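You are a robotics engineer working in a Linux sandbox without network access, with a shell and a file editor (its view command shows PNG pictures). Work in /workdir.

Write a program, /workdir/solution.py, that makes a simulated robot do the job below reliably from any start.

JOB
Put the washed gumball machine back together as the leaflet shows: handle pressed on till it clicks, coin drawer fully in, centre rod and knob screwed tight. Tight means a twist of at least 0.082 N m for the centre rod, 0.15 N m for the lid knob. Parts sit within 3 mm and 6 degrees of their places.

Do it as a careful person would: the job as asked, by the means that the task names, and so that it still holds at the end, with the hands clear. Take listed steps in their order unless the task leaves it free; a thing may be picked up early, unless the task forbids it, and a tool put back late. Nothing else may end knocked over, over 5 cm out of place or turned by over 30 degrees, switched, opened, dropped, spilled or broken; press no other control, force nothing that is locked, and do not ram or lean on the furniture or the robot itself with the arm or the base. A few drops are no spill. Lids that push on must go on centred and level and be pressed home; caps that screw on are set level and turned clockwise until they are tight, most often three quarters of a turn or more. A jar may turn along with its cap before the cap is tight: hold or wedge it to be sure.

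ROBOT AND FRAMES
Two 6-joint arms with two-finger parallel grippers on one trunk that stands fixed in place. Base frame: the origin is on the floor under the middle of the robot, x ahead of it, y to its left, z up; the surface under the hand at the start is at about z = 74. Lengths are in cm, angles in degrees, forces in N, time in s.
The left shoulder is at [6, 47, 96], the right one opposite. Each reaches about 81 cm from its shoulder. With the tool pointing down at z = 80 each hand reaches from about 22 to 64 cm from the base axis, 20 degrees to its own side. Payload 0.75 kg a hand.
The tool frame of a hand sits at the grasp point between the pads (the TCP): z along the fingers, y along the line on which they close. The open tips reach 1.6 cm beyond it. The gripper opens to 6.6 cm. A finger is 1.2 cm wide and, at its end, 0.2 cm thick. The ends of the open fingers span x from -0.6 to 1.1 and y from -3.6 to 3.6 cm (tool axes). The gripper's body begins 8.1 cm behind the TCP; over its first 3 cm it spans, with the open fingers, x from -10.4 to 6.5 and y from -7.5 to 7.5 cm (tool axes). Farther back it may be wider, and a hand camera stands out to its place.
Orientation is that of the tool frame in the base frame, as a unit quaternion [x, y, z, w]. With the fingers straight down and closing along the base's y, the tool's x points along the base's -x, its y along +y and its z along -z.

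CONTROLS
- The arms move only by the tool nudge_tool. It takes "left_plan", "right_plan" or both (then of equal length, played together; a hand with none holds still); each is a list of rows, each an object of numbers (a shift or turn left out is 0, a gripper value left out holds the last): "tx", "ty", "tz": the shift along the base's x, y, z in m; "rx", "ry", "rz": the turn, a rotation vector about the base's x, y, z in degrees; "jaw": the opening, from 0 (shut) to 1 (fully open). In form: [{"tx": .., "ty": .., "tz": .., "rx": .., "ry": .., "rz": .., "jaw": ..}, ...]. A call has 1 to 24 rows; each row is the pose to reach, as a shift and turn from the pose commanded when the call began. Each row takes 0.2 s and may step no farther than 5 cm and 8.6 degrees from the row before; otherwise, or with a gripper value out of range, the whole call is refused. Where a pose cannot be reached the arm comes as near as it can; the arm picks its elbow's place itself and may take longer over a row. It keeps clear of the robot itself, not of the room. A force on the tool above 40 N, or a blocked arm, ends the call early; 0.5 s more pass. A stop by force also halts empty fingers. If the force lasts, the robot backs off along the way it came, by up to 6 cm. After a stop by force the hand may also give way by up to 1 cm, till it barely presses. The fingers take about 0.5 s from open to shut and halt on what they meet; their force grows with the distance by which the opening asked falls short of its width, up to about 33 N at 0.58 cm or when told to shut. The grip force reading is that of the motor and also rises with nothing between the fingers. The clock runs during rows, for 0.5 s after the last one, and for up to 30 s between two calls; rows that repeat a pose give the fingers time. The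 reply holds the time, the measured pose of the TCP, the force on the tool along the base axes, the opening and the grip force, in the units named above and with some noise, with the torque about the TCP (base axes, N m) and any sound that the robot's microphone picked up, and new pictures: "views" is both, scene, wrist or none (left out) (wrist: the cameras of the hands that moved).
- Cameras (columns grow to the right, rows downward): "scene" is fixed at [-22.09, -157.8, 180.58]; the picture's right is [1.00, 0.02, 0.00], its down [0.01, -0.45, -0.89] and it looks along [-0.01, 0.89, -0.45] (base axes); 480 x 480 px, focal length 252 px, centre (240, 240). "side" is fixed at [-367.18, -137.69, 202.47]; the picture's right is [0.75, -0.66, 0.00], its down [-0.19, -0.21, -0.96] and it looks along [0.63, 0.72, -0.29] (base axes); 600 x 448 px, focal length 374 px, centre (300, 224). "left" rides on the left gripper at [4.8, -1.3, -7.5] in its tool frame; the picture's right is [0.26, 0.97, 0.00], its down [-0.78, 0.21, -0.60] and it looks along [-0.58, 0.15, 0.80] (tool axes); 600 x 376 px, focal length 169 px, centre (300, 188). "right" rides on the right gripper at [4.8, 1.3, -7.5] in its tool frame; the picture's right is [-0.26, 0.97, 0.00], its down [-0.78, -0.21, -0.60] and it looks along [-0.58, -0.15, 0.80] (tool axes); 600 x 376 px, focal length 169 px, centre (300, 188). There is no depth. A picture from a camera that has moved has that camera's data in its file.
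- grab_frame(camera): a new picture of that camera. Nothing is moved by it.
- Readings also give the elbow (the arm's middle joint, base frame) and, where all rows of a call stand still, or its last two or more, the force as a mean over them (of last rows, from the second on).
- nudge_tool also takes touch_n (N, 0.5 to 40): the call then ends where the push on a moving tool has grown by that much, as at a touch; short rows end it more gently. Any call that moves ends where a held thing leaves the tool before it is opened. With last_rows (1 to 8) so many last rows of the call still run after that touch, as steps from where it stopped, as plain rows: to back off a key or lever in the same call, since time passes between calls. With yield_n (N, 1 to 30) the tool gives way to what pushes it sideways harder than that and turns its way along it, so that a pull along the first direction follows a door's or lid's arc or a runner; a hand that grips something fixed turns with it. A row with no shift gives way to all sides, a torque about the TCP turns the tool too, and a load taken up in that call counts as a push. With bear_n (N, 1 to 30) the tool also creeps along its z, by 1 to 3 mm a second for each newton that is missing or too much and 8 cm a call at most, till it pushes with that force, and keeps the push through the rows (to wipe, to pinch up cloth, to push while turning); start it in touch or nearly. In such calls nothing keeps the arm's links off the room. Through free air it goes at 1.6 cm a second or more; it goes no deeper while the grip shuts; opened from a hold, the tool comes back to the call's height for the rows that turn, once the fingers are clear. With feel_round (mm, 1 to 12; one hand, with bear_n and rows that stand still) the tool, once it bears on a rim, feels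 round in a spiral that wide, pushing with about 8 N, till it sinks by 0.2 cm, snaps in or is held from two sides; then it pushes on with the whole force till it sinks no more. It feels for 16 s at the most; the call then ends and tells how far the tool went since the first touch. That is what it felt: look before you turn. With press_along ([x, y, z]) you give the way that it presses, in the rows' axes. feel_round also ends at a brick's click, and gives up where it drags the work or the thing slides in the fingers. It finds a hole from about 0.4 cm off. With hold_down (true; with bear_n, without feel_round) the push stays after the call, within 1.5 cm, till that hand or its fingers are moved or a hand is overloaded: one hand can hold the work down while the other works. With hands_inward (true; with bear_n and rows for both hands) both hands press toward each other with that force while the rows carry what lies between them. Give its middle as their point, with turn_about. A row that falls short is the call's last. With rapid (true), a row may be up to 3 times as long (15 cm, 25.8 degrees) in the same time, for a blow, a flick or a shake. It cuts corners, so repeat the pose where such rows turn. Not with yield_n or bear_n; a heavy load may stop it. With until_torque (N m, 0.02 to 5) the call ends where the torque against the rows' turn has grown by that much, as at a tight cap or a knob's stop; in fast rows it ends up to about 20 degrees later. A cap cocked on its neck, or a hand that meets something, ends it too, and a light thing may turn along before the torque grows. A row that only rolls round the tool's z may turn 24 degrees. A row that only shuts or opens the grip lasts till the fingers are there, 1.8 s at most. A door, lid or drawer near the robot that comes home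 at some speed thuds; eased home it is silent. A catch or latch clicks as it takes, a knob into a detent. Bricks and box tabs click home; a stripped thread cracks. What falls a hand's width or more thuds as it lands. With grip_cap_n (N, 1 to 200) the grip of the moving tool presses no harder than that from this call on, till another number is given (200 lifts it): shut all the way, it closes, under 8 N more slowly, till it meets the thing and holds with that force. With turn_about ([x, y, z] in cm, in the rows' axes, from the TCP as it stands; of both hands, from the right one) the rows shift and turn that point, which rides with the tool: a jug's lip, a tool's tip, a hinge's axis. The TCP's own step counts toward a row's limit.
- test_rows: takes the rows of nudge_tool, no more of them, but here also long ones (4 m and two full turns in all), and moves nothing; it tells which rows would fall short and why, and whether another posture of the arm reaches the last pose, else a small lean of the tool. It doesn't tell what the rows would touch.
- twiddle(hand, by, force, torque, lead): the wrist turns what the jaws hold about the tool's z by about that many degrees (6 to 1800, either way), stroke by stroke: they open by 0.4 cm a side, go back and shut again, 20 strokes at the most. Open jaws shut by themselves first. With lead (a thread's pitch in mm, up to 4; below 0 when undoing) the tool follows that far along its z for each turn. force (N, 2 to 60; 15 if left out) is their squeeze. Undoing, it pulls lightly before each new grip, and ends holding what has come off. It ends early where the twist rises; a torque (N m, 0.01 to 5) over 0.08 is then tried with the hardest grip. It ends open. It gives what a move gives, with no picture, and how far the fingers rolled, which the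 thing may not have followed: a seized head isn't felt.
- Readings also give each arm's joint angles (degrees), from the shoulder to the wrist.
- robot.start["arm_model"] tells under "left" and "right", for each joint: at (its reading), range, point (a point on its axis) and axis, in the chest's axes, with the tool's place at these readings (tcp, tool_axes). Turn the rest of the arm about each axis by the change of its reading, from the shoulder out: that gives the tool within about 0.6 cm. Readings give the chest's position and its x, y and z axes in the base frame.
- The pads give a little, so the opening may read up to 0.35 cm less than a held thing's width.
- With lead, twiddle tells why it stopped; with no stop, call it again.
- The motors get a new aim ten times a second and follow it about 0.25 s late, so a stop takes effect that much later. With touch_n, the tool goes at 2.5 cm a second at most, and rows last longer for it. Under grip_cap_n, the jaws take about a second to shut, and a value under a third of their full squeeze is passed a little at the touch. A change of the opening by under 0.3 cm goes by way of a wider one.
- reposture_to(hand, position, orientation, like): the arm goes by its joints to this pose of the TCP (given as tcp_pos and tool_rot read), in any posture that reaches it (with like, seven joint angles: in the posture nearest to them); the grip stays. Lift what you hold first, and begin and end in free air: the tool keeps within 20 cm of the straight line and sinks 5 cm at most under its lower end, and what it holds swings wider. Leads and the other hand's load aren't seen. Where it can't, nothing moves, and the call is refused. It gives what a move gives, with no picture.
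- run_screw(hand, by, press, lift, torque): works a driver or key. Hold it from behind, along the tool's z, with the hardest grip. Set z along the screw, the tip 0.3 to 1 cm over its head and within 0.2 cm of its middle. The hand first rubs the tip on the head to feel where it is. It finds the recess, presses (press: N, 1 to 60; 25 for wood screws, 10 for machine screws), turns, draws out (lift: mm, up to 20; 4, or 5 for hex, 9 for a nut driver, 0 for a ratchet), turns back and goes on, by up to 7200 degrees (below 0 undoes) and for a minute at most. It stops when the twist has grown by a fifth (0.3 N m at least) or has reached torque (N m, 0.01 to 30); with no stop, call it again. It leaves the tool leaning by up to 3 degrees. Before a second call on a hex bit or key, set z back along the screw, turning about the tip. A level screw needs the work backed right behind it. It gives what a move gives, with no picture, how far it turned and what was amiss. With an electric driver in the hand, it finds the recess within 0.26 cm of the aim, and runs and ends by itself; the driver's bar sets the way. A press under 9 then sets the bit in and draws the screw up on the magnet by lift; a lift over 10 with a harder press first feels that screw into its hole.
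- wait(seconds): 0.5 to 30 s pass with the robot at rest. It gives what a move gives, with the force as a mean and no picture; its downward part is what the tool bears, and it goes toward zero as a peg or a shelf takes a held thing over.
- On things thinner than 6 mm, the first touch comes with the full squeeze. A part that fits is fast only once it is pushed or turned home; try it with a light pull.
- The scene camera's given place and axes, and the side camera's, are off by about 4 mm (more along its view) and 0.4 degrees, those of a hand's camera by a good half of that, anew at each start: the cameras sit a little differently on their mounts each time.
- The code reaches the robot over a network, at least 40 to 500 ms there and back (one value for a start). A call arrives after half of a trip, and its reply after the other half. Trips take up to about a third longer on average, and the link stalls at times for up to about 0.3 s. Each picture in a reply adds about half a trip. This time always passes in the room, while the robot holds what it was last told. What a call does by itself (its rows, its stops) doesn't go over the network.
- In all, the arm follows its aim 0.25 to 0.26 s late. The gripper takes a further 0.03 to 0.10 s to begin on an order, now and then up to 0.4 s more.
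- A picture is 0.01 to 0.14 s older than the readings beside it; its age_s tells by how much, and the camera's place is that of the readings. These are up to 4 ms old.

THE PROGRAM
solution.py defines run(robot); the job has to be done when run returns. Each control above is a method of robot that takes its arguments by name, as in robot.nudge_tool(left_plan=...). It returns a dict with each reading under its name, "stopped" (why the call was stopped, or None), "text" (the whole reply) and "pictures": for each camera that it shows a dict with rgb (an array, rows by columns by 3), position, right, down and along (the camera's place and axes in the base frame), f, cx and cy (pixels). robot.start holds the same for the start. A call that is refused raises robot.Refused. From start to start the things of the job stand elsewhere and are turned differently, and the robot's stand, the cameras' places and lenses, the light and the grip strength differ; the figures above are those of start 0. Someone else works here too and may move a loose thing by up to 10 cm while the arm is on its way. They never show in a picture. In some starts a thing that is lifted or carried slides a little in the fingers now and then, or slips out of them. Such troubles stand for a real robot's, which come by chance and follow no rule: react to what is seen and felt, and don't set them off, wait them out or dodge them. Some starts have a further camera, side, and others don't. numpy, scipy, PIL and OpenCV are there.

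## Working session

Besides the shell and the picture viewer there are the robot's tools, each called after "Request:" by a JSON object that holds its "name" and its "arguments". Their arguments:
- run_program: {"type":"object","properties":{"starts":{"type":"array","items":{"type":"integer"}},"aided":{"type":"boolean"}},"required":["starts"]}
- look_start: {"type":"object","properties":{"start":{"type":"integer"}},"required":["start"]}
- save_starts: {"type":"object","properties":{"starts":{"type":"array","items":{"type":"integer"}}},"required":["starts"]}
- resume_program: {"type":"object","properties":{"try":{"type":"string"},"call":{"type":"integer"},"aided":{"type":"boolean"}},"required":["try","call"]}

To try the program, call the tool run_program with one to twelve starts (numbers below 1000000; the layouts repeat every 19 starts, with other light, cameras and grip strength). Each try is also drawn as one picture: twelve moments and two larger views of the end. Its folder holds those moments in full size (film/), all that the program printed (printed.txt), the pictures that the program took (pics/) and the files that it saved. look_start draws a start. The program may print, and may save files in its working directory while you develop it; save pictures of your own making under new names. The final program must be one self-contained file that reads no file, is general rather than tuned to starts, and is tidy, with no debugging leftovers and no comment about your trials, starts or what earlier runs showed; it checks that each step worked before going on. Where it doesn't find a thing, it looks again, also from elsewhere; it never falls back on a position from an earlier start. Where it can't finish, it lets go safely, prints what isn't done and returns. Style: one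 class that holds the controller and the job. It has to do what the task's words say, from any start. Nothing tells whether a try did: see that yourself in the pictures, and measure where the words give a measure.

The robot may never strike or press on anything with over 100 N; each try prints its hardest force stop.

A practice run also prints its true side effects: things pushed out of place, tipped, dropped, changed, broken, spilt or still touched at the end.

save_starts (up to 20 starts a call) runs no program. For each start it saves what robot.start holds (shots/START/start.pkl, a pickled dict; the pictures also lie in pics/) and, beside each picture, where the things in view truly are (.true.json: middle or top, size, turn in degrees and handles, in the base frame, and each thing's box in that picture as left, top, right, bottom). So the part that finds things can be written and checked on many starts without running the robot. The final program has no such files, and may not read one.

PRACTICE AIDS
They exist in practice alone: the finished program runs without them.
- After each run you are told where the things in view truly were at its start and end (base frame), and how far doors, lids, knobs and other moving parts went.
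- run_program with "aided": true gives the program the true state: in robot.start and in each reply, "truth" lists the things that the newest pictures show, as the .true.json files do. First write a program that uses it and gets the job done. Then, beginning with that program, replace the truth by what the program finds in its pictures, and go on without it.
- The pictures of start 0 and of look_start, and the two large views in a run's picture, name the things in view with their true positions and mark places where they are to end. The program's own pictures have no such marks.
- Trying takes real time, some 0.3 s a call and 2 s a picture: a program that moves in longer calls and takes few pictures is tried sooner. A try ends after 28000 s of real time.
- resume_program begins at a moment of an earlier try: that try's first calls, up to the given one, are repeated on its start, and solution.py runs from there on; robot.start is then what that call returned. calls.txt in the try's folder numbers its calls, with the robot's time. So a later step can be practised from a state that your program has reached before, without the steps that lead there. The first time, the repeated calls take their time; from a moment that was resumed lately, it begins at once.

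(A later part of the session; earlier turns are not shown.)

```bash
cd /workdir && wc -c src/* && cat src/a_head.py src/b_shapes.py src/c_parts.py
```

```text
  3308 src/a_head.py
  7193 src/b_shapes.py
  7307 src/c_parts.py
  6753 src/d_arm.py
 13016 src/e_vision.py
  6847 src/f_holds.py
 27333 src/g_core.py
 14063 src/h_planning.py
  7685 src/i_handling.py
 16967 src/j_fitting.py
 11879 src/k_finding.py
  3104 src/y_job.py
125455 total
"""Puts the gumball machine together, guided by part models that are fitted to the hand cameras' pictures.

Lengths are in cm and angles in degrees. A pose is a 4 x 4 matrix; most functions also take stacks of them.
"""
from itertools import product
from types import SimpleNamespace

import cv2
import numpy as np
from scipy.sparse.csgraph import dijkstra
from scipy.spatial import cKDTree
from scipy.spatial.transform import Rotation

X, Y, Z = np.eye(3)
TABLE = 74.0


# ---------------------------------------------------------------- poses

def norm(v):
    return np.linalg.norm(v, axis=-1)


def dot(a, b):
    return (a * b).sum(-1)


def unit(v):
    return v / np.maximum(norm(v), 1e-9)[..., None]


def wrap(angle, period=360):
    return (angle + period / 2) % period - period / 2


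def angle_between(a, b):
    return np.degrees(np.arccos(np.clip(dot(unit(a), unit(b)), -1, 1)))


def turn(vector):
    """Rotation matrix of a rotation vector."""
    vector = np.asarray(vector, float)
    return Rotation.from_rotvec(vector.reshape(-1, 3), degrees=True).as_matrix().reshape(vector.shape + (3,))


def rotvec(p):
    return Rotation.from_matrix(p[..., :3, :3].reshape(-1, 3, 3)).as_rotvec(degrees=True).reshape(p.shape[:-2] + (3,))


def pose(position=(0, 0, 0), rotation=np.eye(3)):
    out = np.zeros(np.broadcast_shapes(np.shape(position)[:-1], rotation.shape[:-2]) + (4, 4))
    out[..., :3, :3], out[..., :3, 3], out[..., 3, 3] = rotation, position, 1
    return out


def shift(x=0, y=0, z=0):
    return pose(np.stack(np.broadcast_arrays(x, y, z), -1))


def spin(axis, angle):
    """Turn about X, Y or Z."""
    a, k = np.radians(angle), int(axis.argmax())
    i, j = (k + 1) % 3, (k + 2) % 3
    out = np.zeros(np.shape(a) + (4, 4))
    out[..., k, k] = out[..., 3, 3] = 1
    out[..., i, i] = out[..., j, j] = np.cos(a)
    out[..., j, i], out[..., i, j] = np.sin(a), -np.sin(a)
    return out


def inverse(p):
    back = np.swapaxes(p[..., :3, :3], -1, -2)
    return pose(-(back @ p[..., :3, 3:])[..., 0], back)


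def carry(p, points):
    """Points (or one point) of a frame, as they lie when the frame has pose p."""
    points = np.asarray(points, float)
    return points @ np.swapaxes(p[..., :3, :3], -1, -2) + (p[..., :3, 3] if points.ndim == 1 or p.ndim == 2 else p[..., None, :3, 3])


def moved(p, step):
    """The pose after a step (three shifts, three turns) in its own axes."""
    return p @ pose(step[..., :3], turn(step[..., 3:]))


def step_between(a, b):
    d = inverse(a) @ b
    return np.concatenate([d[..., :3, 3], rotvec(d)], -1)


def spread(*sigmas):
    """Covariance of a step; two values stand for all shifts and all turns."""
    return np.diag(np.repeat(sigmas, 6 // len(sigmas)) ** 2.0)


def seen_from(p, covariance):
    """Covariance of a frame's step, as the step of the frame that has pose p in it."""
    back, lever = p[:3, :3].T, np.cross(p[:3, 3], np.eye(3))
    m = np.block([[back, np.radians(back @ lever)], [np.zeros((3, 3)), back]])
    return m @ covariance @ m.T


def heading(p):
    return np.degrees(np.arctan2(p[..., 1, 0] - p[..., 0, 1], p[..., 0, 0] + p[..., 1, 1]))


def grid(*axes):
    """All combinations of the values, as one flat array for each axis."""
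    return [a.ravel() for a in np.meshgrid(*axes, indexing='ij')]

# ---------------------------------------------------------------- shapes
# A shape is a pair: triangles that hide what lies behind them, and edge segments that show in a picture.
# A segment is a row of: start, end, the two face normals beside it, and its rounding.
# A rounding below zero marks the outline of a turned surface, whose place depends on the view;
# such a row holds the surface's normal, its axis and the radii at both ends.

NO_FACES, NO_EDGES = np.zeros((0, 3, 3)), np.zeros((0, 15))
SOFT = 0.12  # an edge this round shows only where it borders the shape


def segment(a, b, n1=(0, 0, 0), n2=None, rounding=0.0, radii=(0, 0)):
    return np.r_[a, b, n1, n1 if n2 is None else n2, rounding, radii]


def join(*shapes):
    return (np.concatenate([s[0] for s in shapes]).reshape(-1, 3, 3), np.concatenate([s[1] for s in shapes]))


def placed(p, shape):
    s = shape[1].copy()
    s[:, 0:3], s[:, 3:6] = carry(p, s[:, 0:3]), carry(p, s[:, 3:6])
    s[:, 6:9], s[:, 9:12] = s[:, 6:9] @ p[:3, :3].T, s[:, 9:12] @ p[:3, :3].T
    return carry(p, shape[0]), s


def plain(shape):
    """The shape without its edges."""
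    return shape[0], NO_EDGES


def wire(shape):
    """The shape's edges alone."""
    return NO_FACES, shape[1]


def lines(points, normal=(0, 0, 0), closed=False):
    points = list(points) + list(points[:1] if closed else [])
    return NO_FACES, np.array([segment(a, b, normal) for a, b in zip(points, points[1:])])


def arc(radius, z, start=0, end=360, centre=(0, 0), pieces=24):
    a = np.radians(np.linspace(start, end, pieces + 1))
    r = radius / np.cos((a[1] - a[0]) / 2)
    return np.c_[centre[0] + r * np.cos(a), centre[1] + r * np.sin(a), np.full(len(a), z)]


def prism(corners, z0, z1, side=0.0, top=0.0, foot=0.0):
    """Upright prism over a convex, anticlockwise outline; side, top and foot round its edges."""
    low, high = (np.c_[np.array(corners, float), np.full(len(corners), z)] for z in (z0, z1))
    ahead = unit(np.roll(low, -1, 0) - low)
    out = np.cross(ahead, Z)
    faces, edges = [], []
    for i in range(len(low)):
        j = (i + 1) % len(low)
        faces += [(low[i], low[j], high[j]), (low[i], high[j], high[i])]
        if 0 < i < len(low) - 1:
            faces += [(high[0], high[i], high[j]), (low[0], low[j], low[i])]
        inset = side * (out[i] + out[i - 1]) / (1 + out[i] @ out[i - 1])
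        edges.append(segment(low[i] - inset + Z * foot, high[i] - inset - Z * top, out[i], out[i - 1], side))
        for ring, up, r in ((high, Z, top), (low, -Z, foot)):
            inset = r * (out[i] + up)
            edges.append(segment(ring[i] - inset + side * ahead[i], ring[j] - inset - side * ahead[i], out[i], up, r))
    return np.array(faces), np.array(edges)


def box(x0, x1, y0, y1, z0, z1, **rounding):
    return prism([(x0, y0), (x1, y0), (x1, y1), (x0, y1)], z0, z1, **rounding)


def lathe(profile, sides=20, crease=25):
    """Turned shape about z. The profile (radius, height) runs up the outside and down the inside."""
    profile = np.array(profile, float)
    along = unit(np.diff(profile, axis=0))
    normals = np.c_[along[:, 1], -along[:, 0]]
    a = np.linspace(0, 2 * np.pi, sides + 1)
    rings = [np.c_[r * np.cos(a), r * np.sin(a), np.full(sides + 1, z)] for r, z in profile]
    faces, edges = [], []
    for k, n in enumerate(normals):
        p, q = rings[k], rings[k + 1]
        faces += [np.stack([p[:-1], p[1:], q[1:]], 1), np.stack([p[:-1], q[1:], q[:-1]], 1)]
        if n[0] > 0.3:
            edges += [segment(p[0], q[0], (n[0], 0, n[1]), Z, r, profile[k:k + 2, 0]) for r in (-1, -2)]
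    for k, (r, z) in enumerate(profile):
        before, after = normals[max(k - 1, 0)], normals[min(k, len(normals) - 1)]
        soft = SOFT * (0 < k < len(normals) and before @ after > np.cos(np.radians(crease)))
        inset = soft * unit(before + after)
        ring = arc(r - inset[0], z - inset[1], pieces=12 if r < 0.95 else 20 if r < 2.5 else 40)
        for p, q in zip(ring, ring[1:]) if r > 0 else ():
            out = unit((p + q) * (1, 1, 0))
            edges.append(segment(p, q, out * before[0] + Z * before[1], out * after[0] + Z * after[1], soft))
    return np.concatenate(faces), np.array(edges)


def sampled(shape, spacing, contrast=3.0):
    """Model of a shape: its triangles, points along its edges, and the contrast at which an edge counts half."""
    faces, s = shape
    length = norm(s[:, 3:6] - s[:, 0:3])
    count = np.maximum(1, np.round(length / spacing)).astype(int) if np.isscalar(spacing) else spacing
    part = np.concatenate([(np.arange(n) + 0.5) / n for n in count])[:, None]
    s = np.repeat(s, count, 0)
    faces = faces[norm(np.cross(faces[:, 1] - faces[:, 0], faces[:, 2] - faces[:, 0])) > 1e-6]
    return dict(faces=faces, point=s[:, 0:3] + part * (s[:, 3:6] - s[:, 0:3]), along=unit(s[:, 3:6] - s[:, 0:3]),
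                n1=s[:, 6:9], n2=s[:, 9:12], rounding=s[:, 12], count=count, spacing=np.repeat(length / count, count),
                radius=s[:, 13] + part[:, 0] * (s[:, 14] - s[:, 13]), contrast=contrast)


def outline(model, eye):
    """Edge points as seen from eye: place, direction, which way is outward and whether they face it."""
    p, t, n1, n2, r = (model[k] for k in ('point', 'along', 'n1', 'n2', 'rounding'))
    sight = eye - p
    front1, front2 = ((n * sight).sum(1) + 1e-9 > np.maximum(r, 0) for n in (n1, n2))
    border, facing = front1 != front2, front1 | front2
    graze = unit(np.cross(t, sight))
    graze *= np.sign((graze * (n1 + n2)).sum(1))[:, None]
    out = np.where(border[:, None], graze, unit(n1 + n2))
    p, t = p + np.maximum(r, 0)[:, None] * out, t.copy()
    facing &= border | (r < SOFT)
    turned = r < 0
    if turned.any():
        axis, radial, radius = n2[turned], unit(n1[turned] - n2[turned] * dot(n1, n2)[turned, None]), model['radius'][turned]
        centre = p[turned] - radial * radius[:, None]
        rise, slope = dot(eye - centre, axis), dot(n1, n2)[turned]
        toward = eye - centre - axis * rise[:, None]
        cosine = (radius - rise * slope / np.sqrt(1 - slope ** 2)) / np.maximum(norm(toward), 1e-6)
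        a = ((2 * r[turned] + 3) * np.arccos(np.clip(cosine, -1, 1)))[:, None]
        side = unit(toward) * np.cos(a) + np.cross(axis, unit(toward)) * np.sin(a)
        p[turned] = centre + side * radius[:, None]
        t[turned] = side * dot(t[turned], radial)[:, None] + axis * dot(t[turned], axis)[:, None]
        out[turned] = side * np.sqrt(1 - slope ** 2)[:, None] + axis * slope[:, None]
        facing[turned] = np.abs(cosine) < 0.99
    return p, t, out, facing


def hidden(points, faces, slack):
    """Which points lie behind a triangle; both are in the camera's frame."""
    a, b, c = faces[:, 0], faces[:, 1], faces[:, 2]
    volume = (a * np.cross(b, c)).sum(1)
    a, b, c, volume = (v[volume < 0] for v in (a, b, c, volume))
    rays = unit(points).astype(np.float32)
    u, v, w = (rays @ np.cross(p, q).T.astype(np.float32) for p, q in ((a, b), (b, c), (c, a)))
    limit = (norm(points) - slack).astype(np.float32)[:, None]
    return ((u <= 0) & (v <= 0) & (w <= 0) & ((u + v + w) * limit < volume.astype(np.float32))).any(1)



# ---------------------------------------------------------------- the parts
# Each part's frame lies under its middle as it stands on the table. The body's front is its -y side.

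def rectangle(x0, x1, y0, y1, z=0.0, normal=(0, 0, 0)):
    return lines([(x0, y0, z), (x1, y0, z), (x1, y1, z), (x0, y1, z)], normal, closed=True)


def mirrored(x0, x1, *rest, **rounding):
    return join(box(x0, x1, *rest, **rounding), box(-x1, -x0, *rest, **rounding))


def body_shape():
    half, bore, floor, notch = 5.5, 4.8, 6.2, 0.95
    start = np.degrees(np.arcsin(notch / bore))
    rim = arc(bore, 9, start, 180 - start, pieces=12)
    inner = rim[:, :2]
    outer = inner * half / np.abs(inner).max(1)[:, None]
    outer[[0, 3, 9, 12]] = (half, notch), (half, half), (-half, half), (-half, notch)
    cut = [(x, y, z) for x in (inner[0, 0], half) for y, z in ((-notch, 9), (-notch, 8.2), (notch, 8.2), (notch, 9))]
    wall = join(*[plain(prism([inner[i], outer[i], outer[i + 1], inner[i + 1]], floor, 9)) for i in range(12)],
                plain(box(bore, half, -notch, notch, floor, 8.2)), lines(rim), lines(cut[:4]), lines(cut[4:]),
                lines([cut[3], cut[7], (half, 5.1, 9)]), lines([cut[0], cut[4], (half, -5.1, 9)]),
                lines([(-5.1, half, 9), (5.1, half, 9)]))
    sides = box(-half, half, -half, half, 0, 9, side=0.44)[1][np.arange(12) % 3 != 1]
    front, flank = spin(X, 90), spin(Z, 90) @ spin(X, 90)
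    return join(plain(box(-half, half, -half, half, 0, floor)), wall, placed(spin(Z, 180), wall), (NO_FACES, sides),
                lines(arc(bore - 0.02, floor)), lines(arc(1.12, floor + 0.02, centre=(0, -3), pieces=16)),
                lathe([(0.71, floor), (0.71, 8.2), (0.31, 8.2), (0.31, 8.19)], 10),
                placed(flank, join(rectangle(-4.02, 4.02, 3.84, 6.43, half, Z), rectangle(-2.1, 2.1, 0.6, 2.9, half, Z))),
                placed(front, rectangle(-1.3, 1.3, 1.18, 3.38, half, Z)),
                mirrored(2.6, 3.11, -6, -half, 0, 8.5), mirrored(2.1, 3.11, -6.3, -6, 0, 8.5),
                box(-2.6, 2.6, -6.3, -half, 0, 0.5))


def drawer_shape():
    return join(box(-4.05, 1.68, -1.98, 1.98, 0, 2.19, side=0.25), box(1.68, 1.94, -2.4, 2.4, 0, 2.7),
                box(1.94, 4.05, -0.56, 0.56, 0.75, 2.17, side=0.1, top=0.1, foot=0.1), rectangle(-3.8, 1.42, -1.72, 1.72, 2.19))


def chute_shape():
    frame = join(mirrored(1.28, 2.5, 1.12, 1.5, 0, 3.4), box(-2.5, 2.5, 1.12, 1.5, 0, 0.73),
                 box(-2.5, 2.5, 1.12, 1.5, 2.88, 3.4), box(-1.27, 1.27, -1.5, 1.12, 0.17, 0.4))
    window = join(*[placed(spin(X, 90), rectangle(-1.28, 1.28, 0.73, 2.88, -y)) for y in (1.12, 1.5)])
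    return join(plain(frame), wire(box(-2.5, 2.5, 1.12, 1.5, 0, 3.4)), window,
                mirrored(1.27, 1.55, -1.5, 1.12, 0.17, 2.16), box(-1.27, 1.27, -1.5, -1.2, 0.17, 1.38))


def plate_shape():
    shaft = join(lathe([(0.9, 0.39), (0.9, 0.7), (0, 0.7)]), box(-0.3, 0.3, -0.3, 0.3, 0.7, 1.6, top=0.08))
    return join(box(-2.5, 2.5, -2.39, 2.39, 0, 0.39), box(-1.5, 1.5, 1, 2.33, 0.39, 1.68, side=0.06, top=0.06),
                rectangle(-1.42, 1.42, 1.08, 2.3, 1.69), placed(shift(0, -0.91), shaft))


def handle_shape():
    return join(box(-1.9, 1.9, -0.54, 0.54, 1.12, 2.39, side=0.25, top=0.25, foot=0.25),
                box(-0.7, 0.7, -0.7, 0.7, 0, 1.06))


def wheel_shape():
    holes = [placed(spin(Z, a), lines(arc(1.1, 1, centre=(3, 0), pieces=14))) for a in (0, 120, 240)]
    return join(lathe([(4.6, 0), (4.6, 1), (1.39, 1), (1.39, 1.98), (0.83, 1.98), (0.83, 0)]), *holes)


def baffle_shape():
    half = join(box(4.55, 5.4, -0.85, 0.85, 0, 0.29), rectangle(-1.39, 1.39, 1.62, 3.89, 0.29))
    return join(lathe([(4.6, 0), (4.6, 0.29), (1.13, 0.29), (1.13, 1.5), (0.5, 1.5), (0.5, 0)]),
                half, placed(spin(Z, 180), half))


def rod_shape():
    return join(lathe([(0.3, 0), (0.3, 2.1)], 8), prism(carry(spin(Z, np.arange(30, 360, 60)), X * 0.7)[:, :2], 2.1, 11.45),
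                lathe([(0.3, 11.45), (0.3, 13.9), (0, 14)], 8))


def rest_shape():
    return join(box(-3, 3, -3, 3, 0, 0.5), lathe([(1.59, 0.5), (1.59, 3), (0, 3)]))


def ring_shape():
    return lathe([(4.7, 0), (4.7, 0.3), (5.5, 0.3), (5.5, 1.6), (4.95, 1.6), (4.95, 0.7), (4.2, 0.7), (4.2, 0.27)], 32)


def globe_shape():
    outer = np.array([(4.8, 0), (4.8, 1.07), (5.56, 2), (6.11, 3.2), (6.34, 4.4), (6.23, 5.6), (5.88, 6.8), (5.02, 7.9),
                      (3.99, 9.25), (3.99, 10)])
    inner = outer - (0.29, 0)
    shell, lining = lathe(np.r_[inner[:1], outer, inner[::-1], outer[:1]], crease=179)[1], lathe(inner)[1]
    return NO_FACES, np.r_[shell[shell[:, 12] != 0], lining[lining[:, 12] < 0]]


def lid_shape():
    return lathe([(4.55, 0), (4.55, 0.89), (1.32, 1.23), (1.32, 2.31), (0.39, 2.31), (0.39, 1)])


def knob_shape():
    return lathe([(1.28, 0), (1.28, 1.38), (0.85, 1.7), (0, 1.8)])


def solid(x, y, z, rounded=False):
    """Upright block, or cylinder, between the given bounds; the hands keep clear of these."""
    low, high = np.transpose([(-v, v) if np.isscalar(v) else v for v in (x, y, z)]).astype(float)
    return SimpleNamespace(middle=(low + high) / 2, half=(high - low) / 2, radius=rounded * (high[0] - low[0]) / 2)


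def disc(radius, z0, z1):
    return solid(radius, radius, (z0, z1), rounded=True)


def part(title, shape, spacing, solids, seat=None, period=360, contrast=3.0):
    """Seat is the part's pose in the finished machine, period the turn after which it looks the same (0: round)."""
    return SimpleNamespace(title=title, shape=shape, spacing=spacing, model=sampled(shape, spacing, contrast),
                           solids=solids, seat=seat, period=period, reach=norm(shape[1][:, :2]).max())


PARTS = dict(
    body=part('body', body_shape(), 0.4, [solid(5.5, 5.5, (0, 9)), solid(3.1, (-6.3, -5.5), (0, 8.5))], np.eye(4)),
    drawer=part('coin drawer', drawer_shape(), 0.2, [solid((-4.05, 1.94), 2.4, (0, 2.7)), solid((1.94, 4.05), 0.6, (0, 2.2))],
                shift(3.84, 0, 0.6)),
    chute=part('chute', chute_shape(), 0.2, [solid(2.5, (1.1, 1.5), (0, 3.4)), solid(1.55, 1.5, (0, 2.2))],
               shift(0, -7.06, 0.5)),
    plate=part('coin plate', plate_shape(), 0.2, [solid(2.5, 2.4, (0, 0.4)), solid(1.5, (-1.3, 2.4), (0, 1.7))],
               shift(0, -5.555, 6.29) @ spin(X, 90)),
    handle=part('handle', handle_shape(), 0.12, [solid(1.9, 0.7, (0, 2.4))], shift(0, -6.255, 5.38) @ spin(X, 90), 180),
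    wheel=part('dispensing wheel', wheel_shape(), 0.35, [disc(4.6, 0, 1), disc(1.4, 0, 2)], shift(z=6.2), 120),
    baffle=part('baffle plate', baffle_shape(), 0.35, [disc(4.6, 0, 0.3), solid(5.4, 0.85, (0, 0.3)), disc(1.15, 0, 1.5)],
                shift(z=8.2), 180),
    rod=part('centre rod', rod_shape(), 0.25, [disc(0.7, 0, 14)], shift(z=7.6), 60),
    ring=part('globe ring', ring_shape(), 0.4, [disc(5.5, 0, 1.6)], shift(z=8.6), 0),
    globe=part('globe', globe_shape(), 0.4, [disc(4.8, 0, 1), disc(6.4, 1, 8), disc(4.4, 8, 10)], shift(z=9.3), 0, 1.3),
    lid=part('lid', lid_shape(), 0.35, [disc(4.55, 0, 1.2), disc(1.32, 0, 2.3)], shift(z=18.6), 0),
    knob=part('lid knob', knob_shape(), 0.15, [disc(1.3, 0, 1.8)], shift(z=20.9), 0),
    rest=part('rod rest', rest_shape(), 0.3, [solid(3, 3, (0, 0.5)), disc(1.6, 0, 3)], period=90))
```

```bash
cd /workdir && cat src/d_arm.py src/f_holds.py
```

```text
# ---------------------------------------------------------------- the arms

SIDES = {'right': 1, 'left': -1}
UPPER_ARM, FOREARM, HAND, BEND = 30.585, 30.0, 19.97, 11.23
LOWEST, HIGHEST = np.array([-175, -104, 2, -175, -105, -175.]), np.array([175, 70, 178, 175, 126, 175.])
PLAY = np.array([0.17, 0.55, 0.42, 0.17, 0.22, 0.17])  # how far a joint's aim must lead before friction lets it go
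DROOP = np.array([0, -0.17, -0.09, -0.7, -0.45, 0])  # how far it must lead for each N m of the arm's weight
DRAG = np.array([0, 0.075, 0, 0, 0, 0])  # how that weight adds to the play
GIVE = np.array([0.31, 0.31, 0.31, 0.75, 0.75, 3.8])  # how far a joint yields to each N m
OPEN = 6.6
PINCH = np.array([0.35, 0, 1.0])  # where the fingertips hold a thing, in the tool's frame


def shoulder(side):
    return np.array([6, -47 * SIDES[side], 96.])


def links(side, q):
    """Poses of the upper arm, forearm, wrist and tool."""
    s, q = SIDES[side], np.moveaxis(q, -1, 0)
    upper = pose(shoulder(side)) @ spin(Z, s * q[0]) @ spin(Y, q[1] + BEND)
    fore = upper @ shift(z=UPPER_ARM) @ spin(Y, q[2] - BEND)
    wrist = fore @ shift(z=FOREARM) @ spin(Z, s * q[3]) @ spin(Y, q[4])
    return upper, fore, wrist, wrist @ shift(z=HAND) @ spin(Z, s * q[5])


def tool_at(side, q):
    return links(side, q)[3]


def postures(side, tool):
    """The two sets of joint angles that reach a tool pose (wrist bent either way); NaN where out of reach."""
    s, w = SIDES[side], carry(tool, -HAND * Z) - shoulder(side)
    d = np.where(norm(w) < UPPER_ARM + FOREARM, np.maximum(norm(w), 2), np.nan)
    swing, drop = np.degrees(np.arctan2(w[..., 1], w[..., 0])), angle_between(w, Z)
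    up, down = (np.degrees(np.arccos((a * a + d * d - b * b) / (2 * a * d)))
                for a, b in ((UPPER_ARM, FOREARM), (FOREARM, UPPER_ARM)))
    m = inverse(spin(Z, swing) @ spin(Y, drop + down)) @ tool
    return np.stack([np.stack([s * swing, drop - up - BEND, up + down + BEND,
                               s * np.degrees(np.arctan2(f * m[..., 1, 2], f * m[..., 0, 2])),
                               f * np.degrees(np.arccos(np.clip(m[..., 2, 2], -1, 1))),
                               s * np.degrees(np.arctan2(f * m[..., 2, 1], -f * m[..., 2, 0]))], -1) for f in (1, -1)])


def posture_near(side, tool, q):
    both = postures(side, tool)
    both = q + wrap(both - q)
    first = np.abs(both[0] - q).sum(-1) < np.abs(both[1] - q).sum(-1)
    return np.where(first[..., None], both[0], both[1])


def leeway(q):
    """How far the joints are from their limits, a stretched elbow and a straight wrist; negative if out of reach."""
    room = np.minimum(np.minimum(q - LOWEST, HIGHEST - q).min(-1), np.minimum(q[..., 2] - 22, np.abs(q[..., 4]) - 10))
    return np.nan_to_num(room, nan=-99)


def stiffness_cost(q):
    """Cost of pushing or pulling with a nearly stretched arm, whose friction reads as a great force."""
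    return 8 * np.exp((38 - q[..., 2]) / 10)


def gravity_loads(side, q):
    """Rough torque of the arm's own weight on each joint (N m)."""
    upper, fore, wrist, _ = links(side, q)
    masses = [(0.8, carry(upper, 20 * Z)), (0.8, carry(fore, 15 * Z)), (0.9, carry(wrist, 8 * Z))]
    loads = np.zeros(np.shape(q))
    for joint, frame, axis, first in ((1, upper, 1, 0), (2, fore, 1, 1), (3, fore, 2, 2), (4, wrist, 1, 2)):
        lever = sum(mass * (middle - frame[..., :3, 3]) for mass, middle in masses[first:])
        loads[..., joint] = 0.0981 * dot(np.cross(lever, -Z), frame[..., :3, axis])
    return loads * [1, 1, 1, SIDES[side], 1, 1]


def lead_for(side, q, force):
    """By how much the joints' aim must lead for the tool to push with this force (N)."""
    tools = tool_at(side, q + np.r_[np.zeros((1, 6)), np.eye(6)] * 0.01)
    return GIVE * ((tools[1:, :3, 3] - tools[0, :3, 3]) @ force) / np.radians(1)


def true_angles(side, errors, q):
    """Joint angles corrected for the offsets of their readings and for their sag."""
    return q + errors[..., :6] + errors[..., 6:12] * gravity_loads(side, q)


def read_angles(side, state):
    """The joint readings, refined with the more finely given places of tool and elbow."""
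    given = np.delete(state[side + '_joint angles'], 2).astype(float)
    tool = pose(state[side + '_tcp_pos'], Rotation.from_quat(state[side + '_tool_rot']).as_matrix())
    q = given + np.r_[np.zeros((1, 6)), np.eye(6)] * 0.01
    _, fore, _, tools = links(side, q)
    misfit = np.c_[step_between(tool, tools) / np.repeat([0.01, 0.05], 3),
                   (fore[:, :3, 3] - state[side + '_elbow']) / 0.03, (q - given) / 0.04]
    return given - 0.01 * np.linalg.lstsq((misfit[1:] - misfit[0]).T, misfit[0], rcond=None)[0]


def hand_balls(side, gap):
    """Balls (x, y, z, radius) that cover the hand; the first six are the fingers' ends."""
    finger = [(0.37, 0.2, 1.1, 0.45), (0.3, 0.4, 0, 0.75), (0.15, 0.8, -1.8, 1.25), (0, 1.3, -4, 1.9), (0.6, 1.6, -6.2, 2.4)]
    balls = [(x, s * (gap / 2 + y), z, r) for x, y, z, r in finger for s in (1, -1)]
    balls += [(0, y, -9.9, 2.2) for y in (-5.8, -3, 0, 3, 5.8)] + [(4.7, 1.3 * SIDES[side], -8.8, 1.9)]
    balls += [(x, y, -12, 2.9) for x in (-4, -7.8) for y in (-1.7, 1.7)]
    return np.array(balls + [(0, 0, -13.5, 4), (0, 0, -19, 4.2)])


def arm_balls(side, q, hand):
    """Middles and radii of the balls that cover hand and arm."""
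    upper, fore, _, tool = links(side, q)
    middles = [carry(tool, hand[:, :3]), carry(fore, np.outer([0, 7, 14, 20, 25], Z)), carry(upper, np.outer([10, 20], Z))]
    return np.concatenate(middles, -2), np.r_[hand[:, 3], 5.5, 4.5, 4, 4, 4, 5.5, 5.5]


def distance_to(block, points):
    d = np.abs(points - block.middle) - block.half + (block.radius, block.radius, 0)
    flat = norm(np.maximum(d[..., :2], 0)) + np.minimum(d[..., :2].max(-1), 0) - block.radius
    return np.hypot(np.maximum(flat, 0), np.maximum(d[..., 2], 0)) + np.minimum(np.maximum(flat, d[..., 2]), 0)


def balls_of(blocks, size=1.2):
    """Balls that cover some blocks."""
    balls = []
    for b in blocks:
        r = min(b.half.min() + 0.15, size)
        room = np.maximum(b.half - r + 0.1, 0)
        points = np.transpose(grid(*[np.linspace(-v, v, int(np.ceil(v / 1.6)) + 1) for v in room]))
        if b.radius:
            points[:, :2] *= np.minimum(1, room[0] / np.maximum(norm(points[:, :2]), 1e-6))[:, None]
        outermost = (np.abs(points) > room - 0.01)[:, room > 0.5].any(1) | (norm(points[:, :2]) > room[0] - 0.01)
        balls.append(np.c_[points[outermost] + b.middle, np.full(outermost.sum(), r)])
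    return np.concatenate(balls)


def balls_are_fine(balls):
    return np.r_[balls[:, 3] < 1.3, np.zeros(7, bool)]


TOP_HEAVY = ('body', 'globe', 'rod', 'ring', 'wheel', 'baffle', 'lid')


# ---------------------------------------------------------------- how the parts are held and put in

ROUND, FLATS = np.arange(0, 360, 20), np.arange(30, 390, 60)
CENTRED = np.array([0.08, 0, 0.8])  # a pinch on the wrist's axis, for what is screwed
LEANS = np.array([-58, -50, -40, -25, -10, 0, 10, 20, 30, 40, 47])
UPRIGHT, SKEWS = LEANS[2:], (0, -22, 22)


def grasps(contact, width, azimuths, leans=LEANS, about=(0,), skews=(0,), best=5, spare=1.8, final=True, pinch=PINCH,
           extra=0.0):
    """Grasps in a part's frame. The fingertips meet at contact and close along y turned by the azimuth; the hand
    leans away from its camera's side; about repeats all that round the part's axis. The hand may approach skewed,
    and then turns the part as it shuts. Only final grasps can fit the part."""
    about, azimuth, lean, skew = grid(about, azimuths, leans, skews)
    fields = dict(tool=(4, 4), approach=(4, 4), pinch=3, cost=(), width=(), opening=(), about=(), lean=(), final=())
    found = np.recarray(len(lean), [(name, bool if name == 'final' else float, shape) for name, shape in fields.items()])
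    found.tool, found.approach = (spin(Z, about) @ pose(contact) @ spin(Z, azimuth + k * skew) @ spin(Y, 180 + lean) @ pose(-pinch)
                                  for k in (0, 1))
    found.cost = np.minimum(((lean - best) / 25) ** 2, np.abs(lean - best) / 15) + np.abs(skew) / 6 + extra
    found.width, found.opening = width, np.minimum(width + spare + 0.6 * (skew != 0), OPEN)
    found.final, found.pinch, found.about, found.lean = final, pinch, about, lean
    return found


def hub_grasps(height, width, leans):
    return [grasps((0, 0, height), width, ROUND, leans), grasps((0, 0, height), width, ROUND, np.setdiff1d(LEANS, leans), final=False)]


GRASPS = {name: np.concatenate(families).view(np.recarray) for name, families in dict(
    body=[grasps((0, 5.15, 7.2), 0.7, [0, 180], np.r_[UPRIGHT, 54, 60], about=[0, 90, 180, 270], spare=2.3)],
    drawer=[grasps((3.2, 0, 1.45), 1.12, [0], [25, 30, 35, 40, 45], best=38),
            grasps((-1.2, 0, 1.4), 3.96, [0, 180], skews=SKEWS, final=False),
            grasps((-3.9, 0, 1.6), 0.3, [90, 270], LEANS[2:], final=False)],
    chute=[grasps((0, -0.1, 1.4), 3.1, [270], [25, 30, 35, 40, 45], best=35),
           grasps((0, -0.2, 1.5), 3.1, [270], LEANS[5:], skews=SKEWS, final=False),
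           grasps((0, -0.2, 1.5), 3.1, [90], LEANS[:6], skews=SKEWS, final=False),
           grasps((0, 1.31, 1.9), 5, [90, 270], spare=1.6, final=False),
           grasps((0, 1.31, 3), 0.38, [0, 180], skews=SKEWS, final=False)],
    plate=[grasps((0, 1.66, 1.25), 3, [90], [30, 35, 40, 45], best=42),
           grasps((0, 1.66, 1.25), 3, [90, 270], skews=SKEWS, final=False),
           grasps((0, 1.66, 1.3), 1.33, [0, 180], spare=1.3, final=False)],
    handle=[grasps((0, 0, 1.75), 3.8, [90], [25, 30, 35, 40, 45], about=[0, 180], best=36),
            grasps((0, 0, 1.75), 3.8, [90, 270], final=False),
            grasps((0, 0, 1.85), 1.08, [0, 180], skews=(0, -25, 25, -45, 45), final=False)],
    wheel=hub_grasps(1.75, 2.78, UPRIGHT), baffle=hub_grasps(1.1, 2.26, UPRIGHT), lid=hub_grasps(1.95, 2.64, UPRIGHT[:5]),
    rod=[grasps((0, 0, 10), 1.21, FLATS, [0], best=0, pinch=CENTRED),
         grasps((0, 0, 10), 1.21, FLATS, [-62, -54, -47, -40, -30, -20, 58], skews=(0, -18, 18), best=0, extra=2.5)],
    ring=[grasps((0, 5.24, 1.5), 0.45, [0, 180], UPRIGHT, about=ROUND, spare=1.6)],
    globe=[grasps((0, 3.85, 9.75), 0.3, [0, 180], np.r_[UPRIGHT, 54], about=ROUND, spare=2.2)],
    knob=[grasps((0, 0, 1.05), 2.56, ROUND, [0], pinch=CENTRED), grasps((0, 0, 0.9), 2.56, ROUND, final=False)]).items()}


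def stage(out, aside=(0, 0, 0), tilt=(0, 0, 0), within=(0.05, 0.05, 0.05)):
    """A pose on the way in: how far the nose is before the entry, its offset and tilt, and its tolerance (body's axes)."""
    return SimpleNamespace(out=out, aside=np.array(aside), tilt=np.array(tilt), within=np.array(within))


def entry(way, gates, play, clear=0, nose=(0, 0, 0), stages=None, guide='body', spare=1.2):
    """From its seat a part comes out along way (body's frame); it passes narrow places at the gates and is free beyond
    them and clear. Its nose (own frame) goes in first, with about this play, by these stages. Guide is the part that
    it has to be lined up with, and spare how far the fingers may open on it."""
    stages = stages or [stage(0.17, within=0.05 + 0.07 * np.abs(way)), stage(-0.45)]
    return SimpleNamespace(way=way, gates=gates, play=np.array(play), clear=max([clear] + gates), nose=nose, stages=stages,
                           guide=guide, spare=spare)


DOWN_THE_FACE = [stage(0.75, (0, -0.25, 0), within=(0.2, 0.15, 0.3)), stage(0.25, (0, -0.25, 0), within=(0.15, 0.15, 0.12)),
                 stage(0.2, (0, 0.1, 0), within=(0.04, 0.17, 0.12)), stage(-0.4, (0, 0.1, 0))]
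CORNER_FIRST = [stage(0.2, (0, -0.25, -0.25), (0, -9, 4.5), (0.15, 0.12, 0.1)), stage(-0.17, (0, -0.25, -0.25), (0, -9, 4.5), (0.08, 0.2, 0.2)),
                stage(-0.17, (0, 0.3, 0.45), (0, -9, 4.5), (0.15, 0.25, 0.25)), stage(-0.9, (0, 0.2, 0.35), (0, -4.5, 2))]
EDGE_FIRST = [stage(0.25, (0, -0.55, 0), (-5, 0, 0), (0.1, 0.15, 0.15)), stage(-0.3, (0, -0.55, 0), (-5, 0, 0), (0.15, 0.2, 0.15)),
              stage(-0.35, (0, 0.4, 0), (-5, 0, 0), (0.2, 0.35, 0.2)), stage(-0.9, (0, 0.3, 0))]
LEVEL = (0.11, 0.11, 0)
ENTRIES = dict(
    drawer=entry(X, [5.71], (0, 0.1, 0.1), nose=(-4.05, 1.98, 2.19), stages=CORNER_FIRST),
    chute=entry(Z, [8], (0.12, 0, 0), nose=(0, 1.5, 0), stages=DOWN_THE_FACE),
    plate=entry(Z, [4.6], (0.12, 0, 0), nose=(0, -2.4, 0), stages=DOWN_THE_FACE, spare=0.4),
    handle=entry(-Y, [0.9], (0.08, 0, 0.08), stages=[stage(0.4, within=(0.05, 0.15, 0.05)), stage(-0.6)], guide='plate'),
    wheel=entry(Z, [2.8, 2], LEVEL), baffle=entry(Z, [0.8], LEVEL), rod=entry(Z, [2.1], LEVEL),
    ring=entry(Z, [0.4], LEVEL, 13.4), globe=entry(Z, [0.9], (0.2, 0.2, 0), 12.7, (0, 4.8, 0), EDGE_FIRST),
    lid=entry(Z, [2, 0.7], LEVEL, 3, guide='rod'), knob=entry(Z, [], LEVEL, 0.7, guide='rod'))
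THREADS = dict(rod=SimpleNamespace(start=0.6, tight=0.082), knob=SimpleNamespace(start=0.7, tight=0.15))  # cm, N m
HANGING = ('ring', 'globe')  # held by their wall, so that they sag in the fingers


def symmetries(name):
    """The turns of the body's frame that leave the part's seat as it is."""
    seat = PARTS[name].seat
    return seat @ spin(Z, np.arange(0, 360, 20 if name == 'rod' else PARTS[name].period or 20)) @ inverse(seat)


def is_home(name, miss):
    """Whether a part that is this step away from its seat counts as in place."""
    period = PARTS[name].period
    turned = period and name not in THREADS and abs(wrap(miss[5], period)) > 5
    return norm(miss[:3]) < 0.3 and norm(miss[3:5]) < 3.5 and not turned
```

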